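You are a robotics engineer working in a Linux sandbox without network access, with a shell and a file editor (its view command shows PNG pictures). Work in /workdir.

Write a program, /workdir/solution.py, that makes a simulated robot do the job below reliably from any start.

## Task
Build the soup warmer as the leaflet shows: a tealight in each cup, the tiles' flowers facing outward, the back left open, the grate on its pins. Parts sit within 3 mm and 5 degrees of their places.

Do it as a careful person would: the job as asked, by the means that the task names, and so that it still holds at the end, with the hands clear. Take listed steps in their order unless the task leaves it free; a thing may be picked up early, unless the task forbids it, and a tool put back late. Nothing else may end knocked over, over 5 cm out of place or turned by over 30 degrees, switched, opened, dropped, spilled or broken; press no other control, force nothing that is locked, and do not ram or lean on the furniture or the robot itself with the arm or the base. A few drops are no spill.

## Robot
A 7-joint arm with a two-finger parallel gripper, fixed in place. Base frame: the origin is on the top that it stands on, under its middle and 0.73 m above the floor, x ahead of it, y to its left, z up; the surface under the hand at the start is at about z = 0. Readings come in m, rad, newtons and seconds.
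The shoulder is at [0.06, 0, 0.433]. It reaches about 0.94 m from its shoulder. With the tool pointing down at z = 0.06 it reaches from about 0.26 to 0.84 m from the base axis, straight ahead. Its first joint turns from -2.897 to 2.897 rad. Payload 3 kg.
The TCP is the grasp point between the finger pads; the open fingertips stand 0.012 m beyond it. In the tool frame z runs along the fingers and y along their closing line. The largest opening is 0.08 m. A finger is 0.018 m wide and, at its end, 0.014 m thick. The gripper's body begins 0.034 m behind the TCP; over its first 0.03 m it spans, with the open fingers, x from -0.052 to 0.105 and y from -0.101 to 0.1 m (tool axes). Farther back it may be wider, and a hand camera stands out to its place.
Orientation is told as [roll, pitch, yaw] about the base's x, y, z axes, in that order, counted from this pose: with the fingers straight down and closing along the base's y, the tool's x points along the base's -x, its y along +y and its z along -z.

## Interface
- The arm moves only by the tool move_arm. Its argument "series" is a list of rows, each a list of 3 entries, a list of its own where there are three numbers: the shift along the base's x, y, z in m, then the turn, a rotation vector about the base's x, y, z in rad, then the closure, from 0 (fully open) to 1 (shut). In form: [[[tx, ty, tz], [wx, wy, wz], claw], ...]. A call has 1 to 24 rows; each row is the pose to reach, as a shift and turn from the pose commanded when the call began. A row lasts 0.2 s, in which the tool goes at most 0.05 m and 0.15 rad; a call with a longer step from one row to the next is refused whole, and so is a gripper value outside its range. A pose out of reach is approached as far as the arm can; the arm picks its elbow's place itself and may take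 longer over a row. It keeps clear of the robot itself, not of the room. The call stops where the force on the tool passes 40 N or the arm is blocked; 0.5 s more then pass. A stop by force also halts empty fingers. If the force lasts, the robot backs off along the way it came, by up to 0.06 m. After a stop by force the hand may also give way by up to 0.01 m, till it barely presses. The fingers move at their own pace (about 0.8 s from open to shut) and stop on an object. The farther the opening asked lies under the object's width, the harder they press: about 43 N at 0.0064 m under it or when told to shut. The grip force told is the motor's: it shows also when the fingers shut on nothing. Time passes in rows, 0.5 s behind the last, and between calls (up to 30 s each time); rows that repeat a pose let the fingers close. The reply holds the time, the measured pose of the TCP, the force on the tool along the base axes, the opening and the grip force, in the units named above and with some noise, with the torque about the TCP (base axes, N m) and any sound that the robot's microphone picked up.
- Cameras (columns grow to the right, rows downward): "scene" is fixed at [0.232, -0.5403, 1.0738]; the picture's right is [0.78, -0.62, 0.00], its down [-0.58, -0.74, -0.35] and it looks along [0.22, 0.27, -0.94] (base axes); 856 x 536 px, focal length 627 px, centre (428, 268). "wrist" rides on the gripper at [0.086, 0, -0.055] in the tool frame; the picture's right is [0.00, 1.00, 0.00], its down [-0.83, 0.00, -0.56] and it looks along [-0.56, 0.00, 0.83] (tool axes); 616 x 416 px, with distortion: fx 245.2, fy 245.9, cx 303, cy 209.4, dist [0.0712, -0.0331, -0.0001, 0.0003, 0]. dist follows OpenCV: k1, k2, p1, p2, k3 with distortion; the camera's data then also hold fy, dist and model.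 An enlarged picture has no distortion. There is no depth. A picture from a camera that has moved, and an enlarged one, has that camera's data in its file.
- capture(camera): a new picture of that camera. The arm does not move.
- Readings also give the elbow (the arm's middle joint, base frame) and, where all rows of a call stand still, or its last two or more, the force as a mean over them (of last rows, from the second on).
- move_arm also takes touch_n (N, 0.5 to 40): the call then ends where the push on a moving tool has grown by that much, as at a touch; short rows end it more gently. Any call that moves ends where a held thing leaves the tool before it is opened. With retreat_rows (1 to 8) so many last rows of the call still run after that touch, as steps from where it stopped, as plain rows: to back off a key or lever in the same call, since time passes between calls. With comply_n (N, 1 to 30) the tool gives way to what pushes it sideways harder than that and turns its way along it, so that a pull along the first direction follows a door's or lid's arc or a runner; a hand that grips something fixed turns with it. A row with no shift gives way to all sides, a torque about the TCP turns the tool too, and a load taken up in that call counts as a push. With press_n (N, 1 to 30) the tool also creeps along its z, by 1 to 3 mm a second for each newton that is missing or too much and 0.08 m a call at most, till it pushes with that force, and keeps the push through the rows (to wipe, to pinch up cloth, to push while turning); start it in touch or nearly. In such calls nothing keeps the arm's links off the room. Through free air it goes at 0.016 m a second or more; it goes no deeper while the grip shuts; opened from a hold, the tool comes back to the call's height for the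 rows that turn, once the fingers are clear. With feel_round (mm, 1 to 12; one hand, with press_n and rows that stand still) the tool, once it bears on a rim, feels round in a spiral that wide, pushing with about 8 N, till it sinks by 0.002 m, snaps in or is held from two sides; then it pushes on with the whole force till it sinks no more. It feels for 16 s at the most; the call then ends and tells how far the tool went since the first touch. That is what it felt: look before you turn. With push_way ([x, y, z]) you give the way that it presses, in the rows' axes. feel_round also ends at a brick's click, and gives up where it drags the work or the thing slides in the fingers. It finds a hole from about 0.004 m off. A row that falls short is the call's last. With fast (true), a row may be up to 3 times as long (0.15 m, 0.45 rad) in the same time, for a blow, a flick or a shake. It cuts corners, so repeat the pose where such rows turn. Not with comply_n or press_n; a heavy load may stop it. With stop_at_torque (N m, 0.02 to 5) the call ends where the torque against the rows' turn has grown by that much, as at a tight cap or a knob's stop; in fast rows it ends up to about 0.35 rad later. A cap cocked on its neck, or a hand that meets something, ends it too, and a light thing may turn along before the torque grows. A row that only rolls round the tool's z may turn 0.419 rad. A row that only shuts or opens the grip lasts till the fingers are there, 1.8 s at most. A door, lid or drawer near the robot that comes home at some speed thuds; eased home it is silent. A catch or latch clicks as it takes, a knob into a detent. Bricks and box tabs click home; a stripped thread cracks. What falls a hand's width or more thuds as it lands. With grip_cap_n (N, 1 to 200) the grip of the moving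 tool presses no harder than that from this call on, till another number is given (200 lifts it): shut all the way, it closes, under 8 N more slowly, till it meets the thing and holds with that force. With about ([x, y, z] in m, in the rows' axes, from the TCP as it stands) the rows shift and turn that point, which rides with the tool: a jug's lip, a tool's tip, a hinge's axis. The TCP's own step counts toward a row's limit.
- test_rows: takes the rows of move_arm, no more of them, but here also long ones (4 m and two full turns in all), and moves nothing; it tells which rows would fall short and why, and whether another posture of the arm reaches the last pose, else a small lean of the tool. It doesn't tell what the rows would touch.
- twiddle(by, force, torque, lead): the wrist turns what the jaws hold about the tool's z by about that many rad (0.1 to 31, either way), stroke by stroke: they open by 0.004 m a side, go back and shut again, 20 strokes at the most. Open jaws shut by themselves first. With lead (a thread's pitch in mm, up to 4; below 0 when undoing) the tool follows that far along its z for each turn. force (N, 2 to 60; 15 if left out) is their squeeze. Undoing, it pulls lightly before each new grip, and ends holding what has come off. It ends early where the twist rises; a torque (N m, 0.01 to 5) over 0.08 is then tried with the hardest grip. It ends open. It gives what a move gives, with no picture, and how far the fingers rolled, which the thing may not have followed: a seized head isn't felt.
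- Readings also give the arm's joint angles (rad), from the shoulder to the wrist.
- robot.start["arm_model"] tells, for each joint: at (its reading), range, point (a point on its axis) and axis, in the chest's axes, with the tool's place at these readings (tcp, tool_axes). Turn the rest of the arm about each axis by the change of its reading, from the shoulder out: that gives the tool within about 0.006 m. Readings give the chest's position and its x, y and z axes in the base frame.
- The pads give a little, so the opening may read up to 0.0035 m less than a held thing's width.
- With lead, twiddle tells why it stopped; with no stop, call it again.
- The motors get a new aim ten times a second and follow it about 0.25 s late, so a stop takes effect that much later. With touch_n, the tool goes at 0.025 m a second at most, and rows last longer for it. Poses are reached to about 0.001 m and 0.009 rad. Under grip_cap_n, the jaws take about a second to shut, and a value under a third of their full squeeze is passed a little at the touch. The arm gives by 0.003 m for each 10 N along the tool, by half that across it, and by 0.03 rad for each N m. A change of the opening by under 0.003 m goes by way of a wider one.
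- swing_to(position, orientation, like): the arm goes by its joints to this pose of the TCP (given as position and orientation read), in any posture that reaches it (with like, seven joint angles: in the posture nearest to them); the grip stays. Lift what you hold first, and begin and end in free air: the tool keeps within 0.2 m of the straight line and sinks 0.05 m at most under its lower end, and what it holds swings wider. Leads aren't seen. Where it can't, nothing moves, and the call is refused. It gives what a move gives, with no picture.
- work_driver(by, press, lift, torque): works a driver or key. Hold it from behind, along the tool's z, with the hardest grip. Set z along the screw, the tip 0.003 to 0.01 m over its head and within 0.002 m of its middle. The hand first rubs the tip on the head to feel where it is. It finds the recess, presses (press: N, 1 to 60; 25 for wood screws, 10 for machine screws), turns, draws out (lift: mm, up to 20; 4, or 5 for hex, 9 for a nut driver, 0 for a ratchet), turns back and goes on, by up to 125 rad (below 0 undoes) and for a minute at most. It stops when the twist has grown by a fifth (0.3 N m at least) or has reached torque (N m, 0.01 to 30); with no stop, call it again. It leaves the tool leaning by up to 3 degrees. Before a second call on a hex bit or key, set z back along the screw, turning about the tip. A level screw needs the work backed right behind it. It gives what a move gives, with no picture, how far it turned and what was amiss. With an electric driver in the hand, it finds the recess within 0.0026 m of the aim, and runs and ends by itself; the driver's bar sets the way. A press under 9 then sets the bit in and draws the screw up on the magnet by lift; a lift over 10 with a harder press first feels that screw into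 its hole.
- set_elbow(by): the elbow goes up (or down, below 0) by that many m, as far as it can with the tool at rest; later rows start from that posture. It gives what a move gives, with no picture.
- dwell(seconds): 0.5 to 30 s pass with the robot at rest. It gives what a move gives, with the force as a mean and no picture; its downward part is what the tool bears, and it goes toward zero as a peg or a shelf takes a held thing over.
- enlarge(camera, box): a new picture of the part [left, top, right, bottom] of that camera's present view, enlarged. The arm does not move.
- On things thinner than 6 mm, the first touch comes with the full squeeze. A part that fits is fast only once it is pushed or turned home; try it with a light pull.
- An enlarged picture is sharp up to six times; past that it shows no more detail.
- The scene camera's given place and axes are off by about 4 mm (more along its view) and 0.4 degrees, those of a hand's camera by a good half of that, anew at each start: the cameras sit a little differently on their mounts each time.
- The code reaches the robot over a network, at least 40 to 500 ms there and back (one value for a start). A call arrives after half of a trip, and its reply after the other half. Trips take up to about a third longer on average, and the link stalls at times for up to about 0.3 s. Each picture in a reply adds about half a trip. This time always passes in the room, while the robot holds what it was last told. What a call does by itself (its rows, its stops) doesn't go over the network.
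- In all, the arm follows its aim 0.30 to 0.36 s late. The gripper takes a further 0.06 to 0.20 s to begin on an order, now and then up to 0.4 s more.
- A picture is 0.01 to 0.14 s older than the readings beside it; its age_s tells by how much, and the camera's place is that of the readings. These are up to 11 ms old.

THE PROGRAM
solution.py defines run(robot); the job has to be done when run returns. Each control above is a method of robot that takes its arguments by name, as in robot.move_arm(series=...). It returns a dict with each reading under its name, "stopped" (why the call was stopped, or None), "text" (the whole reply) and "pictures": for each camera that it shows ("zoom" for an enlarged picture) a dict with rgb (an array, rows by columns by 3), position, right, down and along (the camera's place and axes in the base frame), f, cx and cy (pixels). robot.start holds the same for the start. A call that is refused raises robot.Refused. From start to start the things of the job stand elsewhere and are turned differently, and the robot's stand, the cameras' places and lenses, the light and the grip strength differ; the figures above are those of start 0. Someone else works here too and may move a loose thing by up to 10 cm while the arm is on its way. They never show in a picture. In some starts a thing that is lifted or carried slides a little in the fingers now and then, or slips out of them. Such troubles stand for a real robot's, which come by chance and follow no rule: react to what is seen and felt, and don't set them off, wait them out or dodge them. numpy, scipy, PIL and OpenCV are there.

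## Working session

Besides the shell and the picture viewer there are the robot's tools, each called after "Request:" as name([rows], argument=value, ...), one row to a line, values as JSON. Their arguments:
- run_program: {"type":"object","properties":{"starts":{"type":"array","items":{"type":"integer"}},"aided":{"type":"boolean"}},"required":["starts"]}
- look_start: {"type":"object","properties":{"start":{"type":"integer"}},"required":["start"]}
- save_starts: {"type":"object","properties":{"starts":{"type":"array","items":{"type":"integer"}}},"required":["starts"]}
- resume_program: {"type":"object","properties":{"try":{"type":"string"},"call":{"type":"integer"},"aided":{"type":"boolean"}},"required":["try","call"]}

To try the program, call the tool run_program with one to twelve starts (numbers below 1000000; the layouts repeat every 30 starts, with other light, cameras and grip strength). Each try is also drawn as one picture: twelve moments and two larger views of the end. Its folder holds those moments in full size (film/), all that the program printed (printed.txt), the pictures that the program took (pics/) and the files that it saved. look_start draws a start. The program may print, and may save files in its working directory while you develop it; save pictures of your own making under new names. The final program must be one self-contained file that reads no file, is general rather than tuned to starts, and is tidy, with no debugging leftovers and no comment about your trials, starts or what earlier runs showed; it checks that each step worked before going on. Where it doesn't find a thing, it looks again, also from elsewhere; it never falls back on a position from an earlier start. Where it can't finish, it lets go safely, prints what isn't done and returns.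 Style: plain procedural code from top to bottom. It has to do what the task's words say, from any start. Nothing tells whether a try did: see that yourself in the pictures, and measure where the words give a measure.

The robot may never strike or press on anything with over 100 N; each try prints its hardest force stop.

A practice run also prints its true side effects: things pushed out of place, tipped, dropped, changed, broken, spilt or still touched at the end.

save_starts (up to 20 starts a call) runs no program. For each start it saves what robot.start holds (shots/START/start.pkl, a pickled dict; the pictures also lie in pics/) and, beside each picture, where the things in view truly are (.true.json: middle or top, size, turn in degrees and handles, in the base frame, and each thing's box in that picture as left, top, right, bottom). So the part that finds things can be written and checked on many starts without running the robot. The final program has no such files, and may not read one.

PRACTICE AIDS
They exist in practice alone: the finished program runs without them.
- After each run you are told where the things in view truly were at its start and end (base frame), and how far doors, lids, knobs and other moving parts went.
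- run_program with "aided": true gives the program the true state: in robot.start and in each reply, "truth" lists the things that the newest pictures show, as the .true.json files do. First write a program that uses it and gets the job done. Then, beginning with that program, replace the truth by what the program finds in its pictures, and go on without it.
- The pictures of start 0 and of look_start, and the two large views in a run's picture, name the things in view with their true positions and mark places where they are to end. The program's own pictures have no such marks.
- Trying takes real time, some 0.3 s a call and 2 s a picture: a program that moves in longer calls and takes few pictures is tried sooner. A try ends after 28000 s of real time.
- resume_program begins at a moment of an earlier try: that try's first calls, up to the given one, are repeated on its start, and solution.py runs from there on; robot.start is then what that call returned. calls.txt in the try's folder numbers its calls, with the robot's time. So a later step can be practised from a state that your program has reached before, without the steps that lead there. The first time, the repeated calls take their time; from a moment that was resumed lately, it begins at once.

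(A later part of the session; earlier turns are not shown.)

```bash
cd /workdir && cat src/3_arm.py src/4_plan.py
```

```text
# ---------------------------------------------------------------- the arm

def learn_arm(start):
    model, chest = start["arm_model"], np.array(start["chest position"])
    hand = frame(chest + model["tcp"])
    hand[:3, :3] = np.array(model["tool_axes"]).T * [-1, 1, -1]
    world["arm"] = dict(at=np.array(model["at"]), range=np.array(model["range"]), hand=hand,
                        axes=np.array(model["axis"]), points=chest + model["point"])


def arm_chain(joints):
    """For rows of joint angles: the hand's poses, and the joints' axes and places."""
    arm = world["arm"]
    pose, axes, points = np.tile(np.eye(4), (len(joints), 1, 1)), [], []
    for angles, axis, point in zip((joints - arm["at"]).T, arm["axes"], arm["points"]):
        axes.append(pose[:, :3, :3] @ axis)
        points.append(pose[:, :3, :3] @ point + pose[:, :3, 3])
        turn = np.tile(np.eye(4), (len(joints), 1, 1))
        turn[:, :3, :3] = Rotation.from_rotvec(np.outer(angles, axis)).as_matrix()
        turn[:, :3, 3] = point - turn[:, :3, :3] @ point
        pose = pose @ turn
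    return pose @ arm["hand"], np.stack(axes, 1), np.stack(points, 1)


def polar(poses):
    """Bearing and distance from the shoulder, and the hand's twist against that bearing."""
    offset = poses[..., :2, 3] - world["arm"]["points"][0, :2]
    bearing = np.arctan2(offset[..., 1], offset[..., 0])
    middle = -world["arm"]["range"][6].mean()
    twist = (heading(poses) - bearing - middle + np.pi) % (2 * np.pi) - np.pi + middle
    return bearing, np.linalg.norm(offset, axis=-1), twist


def postures(poses):
    """Joint angles for hand poses, and how near the arm is to its limits (inf: out of reach)."""
    low, high = world["arm"]["range"].T + np.outer([0.4, -0.03], np.arange(7) == 3)
    bearing, _, twist = polar(poses)
    joints = np.tile([0, 0.4, 0, 2.0, 0, 0.7, 0], (len(poses), 1))
    joints[:, 0], joints[:, 6] = bearing, -twist
    for count in range(36):
        hands, axes, points = arm_chain(joints)
        turn = Rotation.from_matrix(poses[:, :3, :3] @ hands[:, :3, :3].transpose(0, 2, 1)).as_rotvec()
        miss = np.c_[poses[:, :3, 3] - hands[:, :3, 3], 0.3 * turn]
        slopes = np.dstack([np.cross(axes, hands[:, None, :3, 3] - points), 0.3 * axes])
        drift = -0.1 * joints * [0, 0, 1, 0, 1, 0, 0] * (count < 24)
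        rest = miss - (slopes * drift[..., None]).sum(1)
        damped = slopes.transpose(0, 2, 1) @ slopes + 4e-4 * np.eye(6)
        step = (slopes @ np.linalg.solve(damped, rest[..., None]))[..., 0] + drift
        step /= np.maximum(1, np.abs(step).max(1, keepdims=True) / 0.4)
        joints = np.clip(joints + step, low, high)
    spare = np.minimum(joints - low, high - joints)
    strain = (np.maximum(0.4 - spare, 0) ** 2).sum(1) * 12 + 0.1 * joints[:, 4] ** 2
    reached = (np.linalg.norm(miss, axis=1) < MM) & (spare.min(1) > 0.02)
    return joints, np.where(reached, strain, np.inf)


def note(reply):
    """Takes in the readings of a reply."""
    world["hand"] = frame(reply["position"], *reply["orientation"][::-1])
    world["gap"] = reply["finger_gap"]
    if world["held"]:
        world["held"]["pose"] = world["hand"] @ world["hold"]
    return reply


def rows_to(poses):
    """The rows that lead through these poses; their turns go on smoothly past half a circle."""
    rows, last = [], np.zeros(3)
    for pose in poses:
        shift, turn = difference(pose, world["hand"])
        last = min(turn, turn - 2 * np.pi * unit(turn), key=lambda option: np.linalg.norm(option - last))
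        rows.append([shift.tolist(), last.tolist(), world["claw"]])
    return rows


def follow(waypoints, stride=42 * MM, settle=2, **options):
    """Moves the hand through poses in short rows. Tells whether it got to the last one."""
    poses, last = [], world["hand"]
    for waypoint in waypoints:
        shift, turn = difference(waypoint, last)
        count = int(max(np.linalg.norm(shift) / stride, np.linalg.norm(turn) / 0.125)) + 1
        for share in np.arange(1, count + 1) / count:
            poses.append(shifted(turned(last, share * turn), *share * shift))
        last = waypoint
    while poses:
        batch, poses = poses[:24 - settle], poses[24 - settle:]
        series = rows_to(batch + batch[-1:] * (0 if poses else settle))
        stopped = note(world["robot"].move_arm(series=series, **options))["stopped"]
        if stopped or apart(world["hand"], batch[-1]) > 5 * MM or askew(world["hand"], batch[-1]) > 0.02 + DEG:
            return False
    return True


def ask_gap(width):
    """Sets the opening of the fingers for the moves to come."""
    world["claw"] = float(np.clip(1 - width / 0.08, 0, 1))


# ---------------------------------------------------------------- keeping clear

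def surface_points(solids, spacing):
    points = []
    for middle, half, is_round in solids:
        counts = np.ceil(2 * half / spacing).astype(int) + 1
        grid = np.stack(np.meshgrid(*[np.linspace(-1, 1, count) for count in counts]), -1).reshape(-1, 3)
        grid = grid[np.abs(grid).max(1) > 0.999]
        if is_round:
            grid[:, :2] /= np.maximum(1, np.linalg.norm(grid[:, :2], axis=1, keepdims=True))
        points.append(middle + half * grid)
    return np.vstack(points)


def height_map(without=None):
    """The height of what stands on the table, but for one part."""
    heights = np.zeros_like(world["ground"])
    bodies = [corners(PLINTH)] + [apply(part["pose"], corners(solid)) for part in world["parts"]
                                  if part is not without for solid in KINDS[part["kind"]]["solids"]]
    for body in sorted(bodies, key=lambda body: body[:, 2].max()):
        paint(heights, cells(body), float(body[:, 2].max()))
    return np.maximum.reduce([heights, world["ground"], world["holders"], world["tall"]])


def headroom(heights, poses, points):
    """For each pose, how far the lowest of these points is above the map."""
    placed = points @ poses[:, :3, :3].transpose(0, 2, 1) + poses[:, None, :3, 3]
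    return (placed[..., 2] - lookup(heights, placed)).min(1)


def crowding(heights, poses, gap):
    """How close the hand comes to things at these poses (inf: it would touch them)."""
    fingers, body = surface_points(finger_solids(gap), 7 * MM), surface_points(HAND, 14 * MM)
    cost = np.zeros(len(poses))
    for margin, penalty in ((2, np.inf), (4, 2.0), (8, 0.6), (16, 0.15)):
        live = np.isfinite(cost)
        close = headroom(cv2.dilate(heights, disc(margin * MM)), poses[live], fingers) < 0.8 * MM
        close |= headroom(cv2.dilate(heights, disc((margin + 4) * MM)), poses[live], body) < (2 + margin / 2) * MM
        cost[live] += np.where(close, penalty, 0)
    return cost


def pose_costs(heights, poses, gap):
    """How awkward these hand poses are for the arm and for what stands around (inf: impossible)."""
    cost = crowding(heights, poses, gap) + 2 * tilt(poses) ** 2
    live = np.isfinite(cost)
    if live.any():
        joints, strain = postures(poses[live])
        elbow, wrist = arm_chain(joints)[2][:, [3, 5]].transpose(1, 0, 2)
        links = np.stack([wrist + (elbow - wrist) * share for share in (0, 0.2, 0.4, 0.6)], 1)
        room = (links[..., 2] - lookup(cv2.dilate(heights, np.ones((55, 55), np.uint8)), links)).min(1)
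        lifted = wrist - world["arm"]["points"][0]
        lifted[:, 2] = np.minimum(lifted[:, 2] + 0.075, 0)
        cost[live] += np.where((room > 70 * MM) & (np.linalg.norm(lifted, axis=1) > 0.232), strain, np.inf)
    return cost


def raised(pose, lift):
    """A pose lifted, and moved away from the robot if the arm cannot fold that far; with its posture."""
    outward = frame(yaw=polar(pose)[0])[:3, 0]
    poses = np.array([shifted(pose, *(outward * more * MM + [0, 0, lift])) for more in range(0, 160, 20)])
    joints, strain = postures(poses)
    first = np.isfinite(strain).argmax()
    return poses[first], joints[first]


def route(start, goal):
    """The poses over start and goal between which the arm swings clear of everything, and its postures."""
    load, points = world["held"], surface_points(finger_solids(0.08) + HAND, 20 * MM)
    if load:
        points = np.vstack([points, apply(world["hold"], surface_points(KINDS[load["kind"]]["solids"], 20 * MM))])
    heights = np.maximum(cv2.dilate(height_map(load), disc(24 * MM)), 80 * MM) + (22 if load else 12) * MM
    lifts = np.maximum(-headroom(heights, np.array([start, goal]), points), 0)
    for _ in range(8):
        tops, ends = zip(raised(start, lifts[0]), raised(goal, lifts[1]))
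        joints = np.linspace(*ends, 37)
        lack = np.maximum(-headroom(heights, arm_chain(joints)[0], points), 0)
        if lack.max() < 3 * MM:
            break
        lifts += np.minimum([lack[:26].max(), lack[-26:].max()], 0.08)
    return tops, joints


def swing(pose, joints):
    """Takes the hand to a pose by the joints, into this posture. Tells whether it got there."""
    orientation = Rotation.from_matrix(pose[:3, :3]).as_euler("xyz")
    try:
        note(world["robot"].swing_to(position=pose[:3, 3].tolist(), orientation=orientation.tolist(),
                                     like=joints.tolist()))
    except world["robot"].Refused:
        return False
    return apart(world["hand"], pose) < 5 * MM and askew(world["hand"], pose) < 2 * DEG


def travel(goal):
    """Goes up, across and down to a pose above the table. Tells whether the hand is there."""
    start = world["hand"]
    (first, last), joints = route(start, goal)
    rise, fall = first[2, 3] - start[2, 3], last[2, 3] - goal[2, 3]
    if rise > 4 * MM:
        follow([shifted(start, z=z * MM) for z in (3, 12, 70) if z * MM < rise] + [first], settle=0)
    bow = polar(np.array([first, last]))[1].max() * (1 - np.cos((joints[-1, 0] - joints[0, 0]) / 2))
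    legs = 1 + int(np.sqrt(bow / 0.15))
    for posture in joints[36 // legs:-1:36 // legs]:
        swing(arm_chain(posture[None])[0][0], posture)
    if not swing(last, joints[-1]):
        return False
    return fall < 4 * MM or follow([shifted(goal, z=min(fall, 70 * MM)), goal])


# ---------------------------------------------------------------- looking

def look():
    return cover_tall_things(make_view(world["robot"].capture(camera="wrist")["pictures"]["wrist"]))


def look_closely(points):
    """An enlarged picture of the part of the view that holds these points."""
    lens = world["lens"]
    pixels = project(lens, points, world["hand"] @ inv(lens["hand_in_camera"]) @ world["mount"])
    low, high = np.clip(pixels.min(0), 0, lens["size"]), np.clip(pixels.max(0), 0, lens["size"])
    size = lens["size"] * np.clip(((high - low + 24) / lens["size"]).max(), 1 / 6, 0.95)
    corner = np.clip((low + high - size) / 2, 0, lens["size"] - size)
    area = [int(value) for value in (*corner, *(corner + size))]
    return make_view(world["robot"].enlarge(camera="wrist", box=area)["pictures"]["zoom"])


def viewpoint(target, bearing, slope, distance):
    """The hand's pose that sets the camera a distance from a target, looking down at a slope."""
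    sight = frame(yaw=bearing, pitch=slope)[:3, 0]
    hand = frame(yaw=bearing, pitch=slope - 62 * DEG)
    eye = inv(world["lens"]["hand_in_camera"])[:3, 3]
    return shifted(hand, *(target - distance * sight - hand[:3, :3] @ eye))


def look_from(target, bearing, slope, distance):
    """Goes to the easiest of the viewpoints near the one asked for. Tells whether it got there."""
    changes = [(turn, tip, more) for turn in (0, -15, 15, -30, 30) for tip in (0, -12, 12) for more in (0, 0.04)]
    poses = np.array([viewpoint(target, bearing + turn * DEG, slope + tip * DEG, distance + more)
                      for turn, tip, more in changes])
    heights = np.maximum(height_map(world["held"]), 90 * MM)
    cost = pose_costs(heights, poses, 0.08) + np.abs(changes) @ [0.02, 0.04, 10]
    return np.isfinite(cost.min()) and travel(poses[cost.argmin()])


# ---------------------------------------------------------------- choosing grips

# For each kind: its width between the fingers, how deep it enters its seat, and how far above its
# seat it may be let go.
WIDTH = dict(cup=44.4 * MM, tealight=38 * MM, post=20 * MM, tile=4 * MM, grate=8 * MM)
DEPTH = dict(cup=4.5 * MM, tealight=9 * MM, post=11 * MM, tile=54 * MM, grate=8 * MM)
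DROP = dict(cup=0, tealight=3.5 * MM, post=0, tile=0, grate=0)
PLAY = 11 * MM
LEANS = (0, 6, -6, 12, -12, 19, -19, 26, -26)
STEEP = [side * lean for side in (1, -1) for lean in (35, 42, 48, 56, 64, 70, 80, 90)]


def grip_at(height, lean, depth, yaw=0):
    """The hand's pose on a part: the pads meet its axis at a height, this far from their tips."""
    return frame((0, 0, height * MM), yaw * DEG, lean * DEG) @ frame((0, 0, (12 - depth) * MM))


def grip_above(floor, lean, yaw=0):
    """A grip whose fingertips reach down to a height on the part."""
    return grip_at(floor + 5 * np.cos(lean * DEG) + 9 * abs(np.sin(lean * DEG)), lean, 5, yaw)


def grips(kind):
    """Families of grips on a part: the width they span, a cost for makeshifts, and the hand's poses."""
    if kind in ROUND:
        floor = -2.5 if kind == "cup" else -1
        return [(WIDTH[kind], 0.6 * more, [grip_above(floor + more, lean) for lean in LEANS]) for more in (0, 2.5)]
    if kind == "post":
        usual = [grip_at(15, lean, 6) for lean in LEANS] + [grip_at(12, lean, 2) for lean in STEEP]
        along = [grip_at(height, lean, 2) for height in (22, 0, -14) for lean in STEEP if abs(lean) > 60]
        wide = LEANS + (33, -33, 39, -39, 45, -45)
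        return [(20 * MM, 0, usual), (20 * MM, 1.2, along + [grip_at(24, lean, 5) for lean in LEANS]),
                (28 * MM, 5, [grip_at(17, lean, 4, 45) for lean in wide]),
                (73 * MM, 2, [frame(roll=side * 90 * DEG) @ grip_above(-7.5, lean) for lean in wide for side in (1, -1)])]
    if kind == "tile":
        across = [frame((end * 30 * MM, 0, 0), roll=face * 90 * DEG) @ grip_above(-1, lean, yaw)
                  for end in (1, -1) for face in (1, -1) for yaw in (0, 180) for lean in (0, 10, -10, 20, -20)]
        return [(4 * MM, 0, [grip_at(10, lean, 6, yaw) for lean in LEANS for yaw in (0, 180)]),
                (50 * MM, 0, across)]
    return [(8 * MM, 0, [grip_above(-5, lean, 90) for lean in LEANS])]


def hand_options(part, poses, holds, gap, lift=0.0):
    """Hand poses (by grip and part pose) with their costs."""
    hands = shifted(np.array(poses)[None] @ np.array(holds)[:, None], z=lift)
    return hands, pose_costs(height_map(part), hands.reshape(-1, 4, 4), gap).reshape(hands.shape[:2])


def plan_moves(part, targets):
    """Ways to take a part to one of the targets: their cost, the grip and the hand's last pose."""
    kind, plans = part["kind"], []
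    ends = [pose for target in targets for pose in alike(kind, target)]
    for width, makeshift, holds in grips(kind):
        picks, pick_costs = hand_options(part, alike(kind, part["pose"]), holds, width + PLAY)
        usable = np.isfinite(pick_costs).any(1)
        if not usable.any():
            continue
        picks, pick_costs, holds = picks[usable], pick_costs[usable], np.array(holds)[usable]
        pick_costs += makeshift + part["failures"] * (2 + world["chance"].random(pick_costs.shape))
        places, place_costs = hand_options(part, ends, holds, width + PLAY, DROP[kind])
        twists = np.abs(polar(picks)[2][:, :, None] - polar(places)[2][:, None])
        costs = pick_costs[:, :, None] + place_costs[:, None] + 0.04 * twists
        grip, pick, place = best = np.unravel_index(costs.argmin(), costs.shape)
        if np.isfinite(costs[best]):
            plans.append(dict(cost=costs[best], part=part, grip=inv(part["pose"]) @ picks[grip, pick],
                              width=width, place=places[grip, place]))
    return plans


def plan_building(part):
    """Ways to take a part straight to a free seat."""
    return plan_moves(part, seats(part["kind"]).values())


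def free_spots(part):
    """Poses in which a part can be set down on the open table, to be gripped anew."""
    taken = cv2.dilate((height_map(part) > 0).astype(np.uint8), disc(2 * MM))
    room = cv2.distanceTransform(1 - taken, cv2.DIST_L2, 5) * CELL
    offset = MAP_POINTS - world["arm"]["points"][0, :2]
    score = np.minimum(room, 0.13) - 0.25 * np.abs(np.linalg.norm(offset, axis=2) - 0.5)
    score -= 0.03 * np.linalg.norm(MAP_POINTS - part["pose"][:2, 3], axis=2)
    spot = np.unravel_index(score.argmax(), score.shape)
    turns = {"post": [(0, 0), (0, -90), (35, -90), (-35, -90)],
             "tile": [(0, 0), (180, 0)] + [(yaw, end) for yaw in (45, 135, 225, 315) for end in (90, -90)],
             "grate": [(0, 0), (90, 0)]}.get(part["kind"], [(0, 0)])
    poses = [frame(yaw=np.arctan2(*offset[spot][::-1]) + yaw * DEG, pitch=pitch * DEG) for yaw, pitch in turns]
    return [shifted(pose, *MAP_POINTS[spot], height_under(part["kind"], pose)) for pose in poses]


def plan_stopovers(part):
    """Ways to set a part down on the open table, rated also by how it can go on from there."""
    plans, pose = [], part["pose"]
    for spot in free_spots(part):
        ways = plan_moves(part, [spot])
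        part["pose"] = spot
        onward = min([plan["cost"] for plan in plan_building(part)] + [30]) if ways else None
        part["pose"] = pose
        plans += [dict(plan, cost=plan["cost"] + onward, spots=[spot]) for plan in ways]
    return plans


def can_grip(part, pose):
    return any(np.isfinite(hand_options(part, alike(part["kind"], pose), holds, width + PLAY)[1]).any()
               for width, _, holds in grips(part["kind"]))


def plan_slides(part, anywhere=False):
    """Ways to slide a low part under the closed fingertips to where it can be gripped."""
    kind, pose, heights = part["kind"], part["pose"], height_map(part)
    half = height_under(kind, pose)
    if half > 15 * MM:
        return []
    room = cv2.distanceTransform((heights < pose[2, 3] - half + 4 * MM).astype(np.uint8), cv2.DIST_L2, 5) * CELL
    body, ways = apply(pose, 0.9 * surface_points(KINDS[kind]["solids"], 6 * MM)), []
    for shift in np.vstack([length * MM * ring(24) for length in (25, 45, 70)]):
        steps = np.linspace(0.1, 1, 10)[:, None] * shift
        level = np.ptp(lookup(world["ground"], pose[:3, 3] + steps)) == 0
        if level and lookup(room, body + steps[:, None]).min() > 0:
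            strain = abs(polar(shifted(pose, *shift))[1] - 0.5)
            ways.append((min(lookup(room, body + shift).min(), 0.06) - 0.3 * strain, shift))
    top = pose[:3, 3] + [0, 0, half]
    hands = np.array([frame(top, yaw * DEG, lean * DEG) @ frame((-9 * MM * np.sign(lean), 0, 12 * MM))
                      for yaw in range(0, 360, 10) for lean in (0, 10, -10, 17, -17, 24, -24, 32, -32, 42)])
    starts, plans = pose_costs(heights, hands, 0), []
    starts += part["failures"] * world["chance"].random(len(starts))
    hands, starts = hands[np.isfinite(starts)], starts[np.isfinite(starts)]
    for merit, shift in sorted(ways, key=lambda way: -way[0])[:12 if len(hands) else 0]:
        costs = starts + sum(pose_costs(heights, shifted(hands, *share * shift), 0) for share in (0.5, 1)) / 2
        if len(plans) < 3 and np.isfinite(costs.min()) and (anywhere or can_grip(part, shifted(pose, *shift))):
            hand = hands[costs.argmin()]
            plans.append(dict(cost=costs.min() - 100 * merit, part=part, grip=inv(pose) @ hand, slide=shift,
                              place=shifted(hand, *shift)))
    return plans
```

```bash
cd /workdir && cat src/5_job.py; cat dev/dbg.py dev/brief.sh dev/build.sh
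```

```text
# ---------------------------------------------------------------- finding things

SURVEY = [(1.5, 0.3, 0.45), (0.75, 0.3, 0.45), (0, 0.3, 0.45), (-0.8, 0.3, 0.4),
          (-0.6, 0.54, 0.2), (0, 0.54, 0.2), (0.6, 0.54, 0.2)]
LOOSE = ("grate", "post", "cup", "tile", "tealight")


def survey():
    """Pictures of the whole table from high up; each round takes them from other places."""
    shift, twist = [(0, 0), (0.3, 1.2), (-0.3, -1.0)][world["surveys"] % 3]
    world["surveys"] += 1
    views = []
    for bearing, radius, pitch in SURVEY:
        place = world["arm"]["points"][0] + radius * frame(yaw=bearing + shift)[:3, 0]
        travel(frame((*place[:2], 0.42), bearing + shift + twist, 0.3 if twist else pitch))
        views.append(make_view(world["robot"].capture(camera="wrist")["pictures"]["wrist"]))
    return views


def look_around(place, bearing, slope=52 * DEG, distance=0.27):
    """Pictures of a place on the table from two sides."""
    target = np.array([place[0], place[1], 25 * MM])
    return [look() for turn in (-28, 28) if look_from(target, bearing + turn * DEG, slope, distance)]


def move_base(pose):
    for part in world["parts"]:
        if part["slot"] is not None:
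            part["pose"] = pose @ inv(base()["pose"]) @ part["pose"]
    base()["pose"] = pose


def calibrate():
    """Measures the base from several sides, and with it how the camera sits on the hand."""
    views, middle = [], base()["pose"][:3, 3] + [0, 0, 11 * MM]
    for turn, slope, distance in ((0, 55, 0.26), (-80, 65, 0.2), (90, 75, 0.22), (170, 55, 0.24)):
        if look_from(middle, polar(base()["pose"])[0] + turn * DEG, slope * DEG, distance):
            views.append(look_closely(apply(base()["pose"], extent("base"))))
    if len(views) < 2:
        return False
    pose, sigma = base()["pose"], [0.01, 0.01, 0.02 * MM, 2e-4, 2e-4, 0.1] + [5 * MM] * 3 + [0.01] * 3
    for reach in (8 * MM, 2 * MM):
        pose, share = fit(base(), views, pose, sigma, reach)
    move_base(label_in_front(base(), views, pose))
    return share > 0.75


def check_base(view):
    """Keeps track of the base, and looks for it if it is not in its place. Tells whether it was."""
    pose, share = fit(base(), [view], base()["pose"], [MM, MM, 0.02 * MM, 2e-4, 2e-4, 0.01], 3 * MM)
    if share < 0.6:
        near = base()["pose"][:3, 3]
        pose = locate(base(), look_around(near, polar(frame(near))[0], 68 * DEG, 0.33), near, 0.12)
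    if pose is not None:
        move_base(pose)
    return share >= 0.6


def measure(part, views):
    """Refines the pose of a resting part. Tells whether it is still there."""
    pose, share = fit_resting(part, views, part["pose"])
    if share < 0.65:
        pose = locate(part, views, part["pose"][:2, 3], 25 * MM)
    if pose is not None:
        part["pose"] = pose
    return pose is not None


def find_missing(views):
    """Looks for missing parts in these pictures, then closely where one was last seen or may lie."""
    doubts = {kind: discover(kind, views) for kind in LOOSE}
    for kind in LOOSE:
        places = [(part["pose"][:2, 3], None) for part in world["lost"] if part["kind"] == kind]
        if kind == "tile":
            places += [(tile["pose"][:2, 3], heading(tile["pose"]) + 90 * DEG) for tile in loose(kind)[:2]]
        for place, bearing in (places + [(place, None) for place in doubts[kind]])[:4]:
            if missing(kind):
                closer = look_around(place, polar(frame((*place, 0)))[0] if bearing is None else bearing)
                for part in loose(kind):
                    if np.linalg.norm(part["pose"][:2, 3] - place) < 0.1 and len(closer) > 1:
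                        measure(part, closer)
                discover(kind, closer)
    world["lost"] = []


def get_bearings():
    """Maps the table, calibrates the camera and finds the parts. Tells whether the base was found."""
    while world["surveys"] < 3:
        views = survey()
        world.update(parts=[], tall=np.zeros_like(world["tall"]), mount=np.eye(4))
        learn_wood(views)
        map_mats(views)
        discover("base", views)
        map_tall_things(views)
        if parts_of("base") and calibrate():
            map_mats(views)
            map_holders(views)
            map_tall_things(views)
            find_missing([cover_tall_things(view) for view in views])
            return True
    return False


def take_stock(view):
    """Strikes off the loose parts whose places a picture shows bare, and adds those it shows anew."""
    for kind in LOOSE:
        for part in loose(kind):
            if colour_share(part, [view], part["pose"], ["wood", "blue"]) > 0.55:
                lose(part)
        discover(kind, [view])


# ---------------------------------------------------------------- picking and placing

def choose(kind):
    """The next part of a kind, and how to take it. Fallen ones go first, while most seats are free."""
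    fallen = [part for part in loose(kind) if tilt(part["pose"]) > 1]
    others = [part for part in loose(kind) if tilt(part["pose"]) <= 1]
    ways = [(parts, planner) for parts in (fallen, others) for planner in (plan_building, plan_stopovers, plan_slides)]
    for parts, planner in ways + [(loose(kind), lambda part: plan_slides(part, anywhere=True))]:
        plans = [plan for part in parts for plan in planner(part)]
        if plans:
            return min(plans, key=lambda plan: plan["cost"])
    return None


def holding():
    return world["gap"] > 0.8 * WIDTH[world["held"]["kind"]] - MM


def lower_to(pose, stride, force, settle=0):
    """Lines the hand up over a pose and lowers it until it touches. Gives the height that is left."""
    follow([shifted(pose, z=world["hand"][2, 3] - pose[2, 3]), pose], stride, settle, touch_n=force)
    return world["hand"][2, 3] - pose[2, 3]


def sight(plan):
    """Looks at a part from above and again from close by. Tells whether it lies as planned."""
    part, kind = plan["part"], plan["part"]["kind"]
    planned, views = part["pose"], []
    for clearance in (80 * MM, 24 * MM):
        hover = part["pose"] @ plan["grip"]
        hover[2, 3] = planned[2, 3] + height_under(kind, planned) + clearance
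        if not (follow([hover]) if views else travel(hover)):
            part["failures"] += 1
            return False
        views.append(look_closely(apply(part["pose"], extent(kind, 6 * MM))) if views else look())
        if len(views) == 1:
            take_stock(views[0])
        if not any(other is part for other in world["parts"]):
            return False
        if not measure(part, views):
            lose(part)
            return False
        if apart(part["pose"], planned) > 8 * MM or askew(part["pose"], planned) > 10 * DEG:
            return False
    return not take_seat(part)


def pick_up(plan):
    """Goes to a part and grips it. Tells whether the fingers hold it."""
    part, gap = plan["part"], plan["width"] + PLAY
    ask_gap(gap)
    if not sight(plan):
        return False
    pick = part["pose"] @ plan["grip"]
    part["failures"] += 1
    if not np.isfinite(crowding(height_map(part), pick[None], gap)[0]):
        return False
    if lower_to(pick, 4 * MM, 6, settle=1) > 2.5 * MM:
        follow([shifted(world["hand"], z=40 * MM)])
        return False
    hold = inv(plan["grip"])
    hold[[0, 2], 3] = (inv(world["hand"]) @ part["pose"])[[0, 2], 3]
    ask_gap(0)
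    follow([world["hand"]])
    world.update(held=part, hold=hold)
    if not holding() or world["gap"] > plan["width"] + 2 * MM:
        let_go()
    return world["held"] is not None


def slide(plan):
    """Presses the closed fingertips lightly on a part and draws it to where it can be gripped."""
    part = plan["part"]
    ask_gap(0)
    if sight(plan):
        lower_to(shifted(part["pose"] @ plan["grip"], z=-12 * MM), 2 * MM, 3)
        start = world["hand"]
        follow([shifted(start, *plan["slide"])], 4 * MM, press_n=5, push_way=[0, 0, -1])
        part["pose"] = shifted(part["pose"], *(world["hand"] - start)[:2, 3])
        follow([shifted(world["hand"], z=z * MM) for z in (5, 80)])
        if not measure(part, [look()]):
            lose(part)


def let_go():
    """Opens the fingers and lifts them clear."""
    ask_gap(max(world["gap"], WIDTH[world["held"]["kind"]]) + PLAY)
    world["held"] = None
    follow([shifted(world["hand"], z=z * MM) for z in (0, 0, 0, 5, 15, 30, 70)], 25 * MM)


def measure_hold():
    """Measures how the part sits in the fingers, where it may have slid. Tells whether it was seen."""
    part = world["held"]
    around = apply(part["pose"], extent(part["kind"], 4 * MM))
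    view = look_closely(np.vstack([around, around - [0, 0, 14 * MM]]))
    hand, sigma = view["hand"], [1.5 * MM, 0.3 * MM, 1.5 * MM, 0.4 * DEG, 2 * DEG, 0.4 * DEG]
    down = unit(hand[2, :3] * [-1, 0, -1])
    best, best_share = fit(part, [view], hand @ world["hold"], sigma, 2.5 * MM, hand)
    for turn in (0, -8, 8, -18, 18):
        for slide in (0, 4, 8, 12, 16, 21, -4, -9) if best_share < 0.8 else ():
            start = hand @ frame(down * slide * MM, pitch=turn * DEG) @ world["hold"]
            pose, share = fit(part, [view], start, sigma, 2.5 * MM, hand)
            if share > best_share + 0.02:
                best, best_share = pose, share
    if best_share > 0.65:
        world["hold"], part["pose"] = inv(hand) @ best, best
    return best_share > 0.65


def best_place(targets):
    """For the part as it is held: the easiest of its poses on these targets, or None."""
    part = world["held"]
    ends = [pose for target in targets for pose in alike(part["kind"], target)]
    hands, costs = hand_options(part, ends, [inv(world["hold"])], world["gap"] + PLAY, DROP[part["kind"]] + MM)
    costs = costs[0] + [30 * np.linalg.norm((hand - world["hand"])[:2, 3]) + 4 * askew(hand, world["hand"])
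                        for hand in hands[0]]
    return ends[costs.argmin()] if np.isfinite(costs.min()) else None


def insert(target):
    """Lowers the held part into its seat, feeling for the way if it catches. Tells whether it is in."""
    kind = world["held"]["kind"]
    depth, slack = DEPTH[kind], DROP[kind] + 2 * MM
    planned = target @ inv(world["hold"])
    ready = shifted(planned, z=depth + (12 if kind == "tile" else 4) * MM)
    if lower_to(ready, 5 * MM, 6, settle=2) > 2 * MM or not holding() or not measure_hold():
        return False
    place = target @ inv(world["hold"])
    if apart(place, planned) > 2.5 * MM:
        return False
    if lower_to(shifted(place, z=-2 * MM), 2 * MM, 12) - 2 * MM > slack and holding():
        note(world["robot"].move_arm(series=rows_to([world["hand"]] * 12), press_n=12, feel_round=3,
                                     push_way=[0, 0, -1]))
    return holding() and world["hand"][2, 3] - place[2, 3] < slack


def check_seat(part, seat):
    """Looks whether a part that was let go sits in its place; if not, it counts as loose again."""
    view = look_closely(apply(seat, extent(part["kind"], 8 * MM)))
    part["pose"], share = fit(part, [view], seat, [MM, MM, MM, 2 * DEG, 2 * DEG, 2 * DEG], 3 * MM)
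    if share < 0.65 or not take_seat(part):
        part["pose"] = seat
        if measure(part, look_around(seat[:3, 3], polar(seat)[0], 60 * DEG, 0.22)):
            take_seat(part)
        else:
            lose(part)


def put_in(plan):
    """Carries the held part to its seat, lines it up by sight, lowers it and lets it go."""
    part, kind = plan["part"], plan["part"]["kind"]
    rise = DEPTH[kind] + 40 * MM
    above = shifted(plan["place"], z=rise)
    for _ in range(6):
        if apart(above, world["hand"]) > 2 * MM or askew(above, world["hand"]) > 2 * DEG:
            travel(above)
        if not holding():
            return
        in_place = check_base(look())
        target = best_place(seats(kind).values()) if holding() and measure_hold() else None
        if target is None:
            return
        above = shifted(target @ inv(world["hold"]), z=rise)
        if in_place and np.linalg.norm((above - world["hand"])[:2, 3]) < 10 * MM and askew(above, world["hand"]) < 8 * DEG:
            if insert(target):
                let_go()
                return check_seat(part, target)
            follow([shifted(world["hand"], z=above[2, 3] - world["hand"][2, 3])], 15 * MM)


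def set_down(spots):
    """Sets the held part down on the open table."""
    part = world["held"]
    for _ in range(2):
        target = best_place(spots)
        travel(shifted((spots[0] if target is None else target) @ inv(world["hold"]), z=30 * MM))
        if not holding():
            return
        hold = world["hold"]
        if not measure_hold() or apart(hold, world["hold"]) + 0.05 * askew(hold, world["hold"]) < 2 * MM:
            break
    lower_to(shifted(world["hand"], z=-45 * MM), 2 * MM, 4)
    if holding():
        let_go()
        part["pose"][2, 3] = height_under(part["kind"], part["pose"])


def build():
    """Puts in one part after the other, as long as there is one to be found and a way to take it."""
    for _ in range(48):
        kind = next((kind for kind in SLOTS if seats(kind)), None)
        if kind is None:
            return
        if world["lost"]:
            find_missing([])
            continue
        unseen = any(missing(kind) for kind in LOOSE) and world["surveys"] < 2
        plan = None if unseen else choose(kind)
        if plan is None:
            if world["surveys"] >= 4:
                return
            find_missing([cover_tall_things(view) for view in survey()])
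        elif "slide" in plan:
            slide(plan)
        elif pick_up(plan):
            if "spots" not in plan:
                put_in(plan)
            if world["held"] and holding():
                set_down(plan.get("spots") or free_spots(plan["part"]))
            if world["held"]:
                lose(world["held"])
                let_go()


def run(robot):
    empty = np.zeros(MAP_POINTS.shape[:2], np.float32)
    world.update(robot=robot, parts=[], lost=[], held=None, hold=None, claw=0.0, mount=np.eye(4), surveys=0,
                 chance=np.random.default_rng(0),
                 ground=empty, holders=empty, tall=empty + 0.3)
    note(robot.start)
    learn_arm(robot.start)
    learn_lens(robot.start["pictures"]["wrist"])
    if not get_bearings():
        print("Nothing is done: the base was not found.")
        return
    build()
    follow([shifted(world["hand"], z=0.1)])
    for kind in SLOTS:
        if seats(kind):
            print(f"Not done: {len(seats(kind))} of {len(SLOTS[kind])} {kind}s are not in place.")


# ================================================================ debug wrappers (dev builds only)
import pickle, time, traceback
np.set_printoptions(precision=2, suppress=True, linewidth=220)
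DBG = dict(log=[], truth=[], n=0, depth=0, fits=[], t=0, tr={}, pics={})
def log(*a):
    DBG["log"].append("%3d %s%s" % (DBG["n"], " " * DBG["depth"], " ".join(str(x) for x in a)))
def fmt(p): return "(%.1f %.1f %.1f y%.1f t%.1f)" % (*(p[:3, 3] * 1000), heading(p) / DEG, tilt(p) / DEG)
def fmt6(a, b):
    d = inv(b) @ a
    return "[%.2f %.2f %.2f | %.1f %.1f %.1f]" % (*(d[:3, 3] * 1000), *(Rotation.from_matrix(d[:3, :3]).as_rotvec() / DEG))
def vs_truth(kind, pose):
    ts = [t for t in DBG["truth"] if kind in t["name"]]
    if not ts: return ""
    t = min(ts, key=lambda t: np.linalg.norm(t["centre"] - pose[:3, 3]))
    per = 360 if kind == "base" else 360 / KINDS[kind]["alike"]
    return "E(%.1f %.1f %.1f y%.0f t%d)" % (*((pose[:3, 3] - t["centre"]) * 1000), 0 if per == 15 else (heading(pose) / DEG - t["yaw"] + per / 2) % per - per / 2, t["tilt"])
class Spy:
    def __init__(self, robot): self.r = robot; self.start = robot.start; self.Refused = robot.Refused
    def __getattr__(self, name):
        f = getattr(self.r, name)
        def call(**k):
            DBG["n"] += 1
            try: r = f(**k)
            except Exception as e:
                log("REFUSED", name, str(k)[:200], str(e)[:200]); raise
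            if r.get("truth"):
                DBG["truth"] = r["truth"]
            if name in ("capture", "enlarge"):
                DBG["pic"] = DBG["n"]; DBG["tr"][DBG["n"]] = r.get("truth")
            if name == "test_rows" and "would fall short" in r: log("TEST", str(r["would fall short"])[:160])
            if name in ("move_arm", "swing_to"):
                opts = {a: b for a, b in k.items() if a not in ("series", "like", "position", "orientation")}
                DBG.setdefault("moves", []).append((DBG["n"], k, {a: b for a, b in r.items() if a not in ("pictures", "truth")}))
                if r["stopped"] or "sound" in r["text"] or "short" in r["text"] or "heard" in r["text"] or "press_n" in k or np.linalg.norm(r["force"]) > 6:
                    extra = [l for l in r["text"].split("\n") if l.split(":")[0] not in ("t", "position", "orientation", "force", "torque", "finger_gap", "grip_force", "joint angles", "elbow", "chest position", "chest axes", "joints allow a turn about the tool's z of")]
                    log("MOVE", opts, "z%.1f" % (r["position"][2] * 1000), "F", r["force"], "T", r["torque"], "gap", r["finger_gap"], " / ".join(extra).replace("the force on the tool changed by as much as was asked", "touch").split("; the commanded")[0][:260])
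                if name == "swing_to" and np.abs(np.array(r["joint angles"]) - k["like"]).max() > 0.5: log("POSTURE", np.array(r["joint angles"]), np.array(k["like"]))
                DBG["q"] = r["joint angles"]; DBG["t"] = r["t"]
            return r
        return call
def wrap(name, before=None, after=None):
    f = globals()[name]
    def g(*a, **k):
        s = before(*a, **k) if before else None
        DBG["depth"] += 1
        try: r = f(*a, **k)
        finally: DBG["depth"] -= 1
        if after: after(r, s, *a, **k)
        return r
    globals()[name] = g
def _view(r, s, picture):
    r["n"] = DBG["pic"]; r["held"] = world["held"] and (world["held"]["kind"], world["held"]["pose"])
    DBG["pics"][DBG["pic"]] = dict({k: v for k, v in picture.items() if k != "rgb"}, gap=world["gap"], held=r["held"])
wrap("make_view", after=_view)
def _fit(r, s, part, views, pose, sigma, reach=3 * MM, pivot=None):
    if DBG.get("quiet") == "hold": return
    DBG["fits"].append(dict(kind=part["kind"], views=[v["n"] for v in views], pose=pose, sigma=sigma, reach=reach, pivot=pivot, out=r, mount=s, n=DBG["n"],
                            others=[(p["kind"], p["pose"]) for p in world["parts"] if p is not part]))
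    if not DBG.get("quiet"):
        log("fit#%d" % (len(DBG["fits"]) - 1), part["kind"], "%.2f" % r[1], fmt6(r[0], pose), vs_truth(part["kind"], r[0]))
wrap("fit", lambda *a, **k: world["mount"], _fit)
def _disc0(kind, views):
    DBG["quiet"] = True
    DBG.setdefault("states", []).append(("discover", DBG["n"], kind, [v["n"] for v in views], pickle.loads(pickle.dumps(world["parts"]))))
    return list(world["parts"])
def _disc(r, s, kind, views):
    DBG["quiet"] = False
    new = [p for p in world["parts"] if not any(p is o for o in s)]
    if len(views) < 7 and (new or r): log("DISCOVER", kind, [v["n"] for v in views], [fmt(p["pose"]) + vs_truth(kind, p["pose"]) for p in new], "doubts", np.round(r, 2).tolist())
wrap("discover", _disc0, _disc)
def _hold0():
    DBG["quiet"] = "hold"; DBG["best"] = 0
    return world["hold"]
def _hold(r, s):
    DBG["quiet"] = False
    part = world["held"]
    DBG["fits"].append(dict(kind=part["kind"], views=[DBG["pic"]], pose=world["hand"] @ s, pivot=world["hand"], out=(part["pose"], DBG["best"]), mount=world["mount"], n=DBG["n"],
                            others=[(p["kind"], p["pose"]) for p in world["parts"] if p is not part]))
    d = world["hold"] @ inv(s)
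    log("HOLD#%d" % (len(DBG["fits"]) - 1), part["kind"], r, "%.2f" % DBG["best"], (world["hold"] - s)[:3, 3] * 1000, Rotation.from_matrix(d[:3, :3]).as_rotvec() / DEG, vs_truth(part["kind"], part["pose"]))
wrap("measure_hold", _hold0, _hold)
wrap("fit", after=lambda r, s, *a, **k: DBG.update(best=max(DBG.get("best", 0), r[1])))
def _bear(r, s):
    log("mount", fmt6(world["mount"], np.eye(4)))
    DBG["truth"] = list({tuple(t["centre"]): t for n in sorted(DBG["tr"]) for t in DBG["tr"][n] or []}.values())
    log("parts", len(world["parts"]), " ".join(p["kind"][:2] + vs_truth(p["kind"], p["pose"]) for p in world["parts"]))
    DBG["world0"] = pickle.loads(pickle.dumps({k: v for k, v in world.items() if k != "robot"}))
wrap("get_bearings", after=_bear)
def _choose(r, s, kind):
    DBG.setdefault("states", []).append(("choose", DBG["n"], kind, world["hand"], pickle.loads(pickle.dumps(world["parts"]))))
    log("CHOOSE", kind, r and "cost %.1f part %s hand %s -> %s %s" % (r["cost"], fmt(r["part"]["pose"]), fmt(r["part"]["pose"] @ r["grip"]), fmt(r["place"]), "SPOT" * ("spots" in r) + "SLIDE" * ("slide" in r)), "t%d" % DBG["t"], np.array(DBG["q"]))
wrap("choose", after=_choose)
for _name in ("sight", "pick_up", "insert"):
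    wrap(_name, after=lambda r, s, plan, _name=_name: (not r or _name == "pick_up") and log(_name.upper(), r, "gap %.1f" % (world["gap"] * 1000)))
wrap("check_seat", after=lambda r, s, part, seat: log("SEAT", part["kind"], part["slot"]))
wrap("lose", lambda part: log("LOSE", part["kind"], fmt(part["pose"])))
wrap("set_down", lambda *a: log("SET_DOWN"))
wrap("survey", lambda *a: log("SURVEY", *a))
wrap("look_around", lambda place, *a: log("LOOK_AROUND", np.array(place) * 1000))
wrap("travel", after=lambda r, s, goal: r or log("TRAVEL failed", fmt(goal), fmt(world["hand"])))
wrap("look_from", after=lambda r, s, *a: r or log("LOOK_FROM failed"))
wrap("lower_to", after=lambda r, s, pose, stride, force, **k: log("lower f%d" % force, "left %.1f" % (r * 1000), "off", (world["hand"] - pose)[:2, 3] * 1000, "%.1f" % (askew(world["hand"], pose) / DEG)))
_run = run
def run(robot):
    t0 = time.process_time()
    try:
        _run(Spy(robot))
    except Exception:
        log(traceback.format_exc()); print(traceback.format_exc()[-500:])
    log("END cpu %.0f t %.0f" % (time.process_time() - t0, DBG["t"]))
    open("log.txt", "w").write("\n".join(DBG["log"]) + "\n")
    pickle.dump({k: DBG.get(k) for k in ("fits", "pics", "tr", "world0", "states", "moves")}, open("dbg.pkl", "wb"))
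#!/bin/bash
# brief log: dev/brief.sh RUN [from] [to] [width]
grep -v -E '^ *[0-9]+ +(TEST|fit#[0-9]+ [a-z]+ (0\.[7-9][0-9]|1\.00) |lower f6 left -?[01]\.|lower f12 left [0-3]\.|SEAT [a-z]+ [0-3]|PICK_UP True|SIGHT|HOLD#[0-9]+ [a-z]+ True (0\.[89]|1\.00)|parts 13)' runs/$1*/log.txt | awk -v a=${2:-0} -v b=${3:-9999} '$1>=a && $1<=b' | sed -E 's/ t[0-9]+ \[.*\]$//; s/ T \[[^]]*\]//; s/ +/ /g' | cut -c1-${4:-200}
#!/bin/bash
# dev/build.sh [final]
cd /workdir
cat src/*.py > solution.py
[ "$1" = final ] || cat dev/dbg.py $2 >> solution.py
python3 -m py_compile solution.py && wc -l solution.py; rm -rf __pycache__
```

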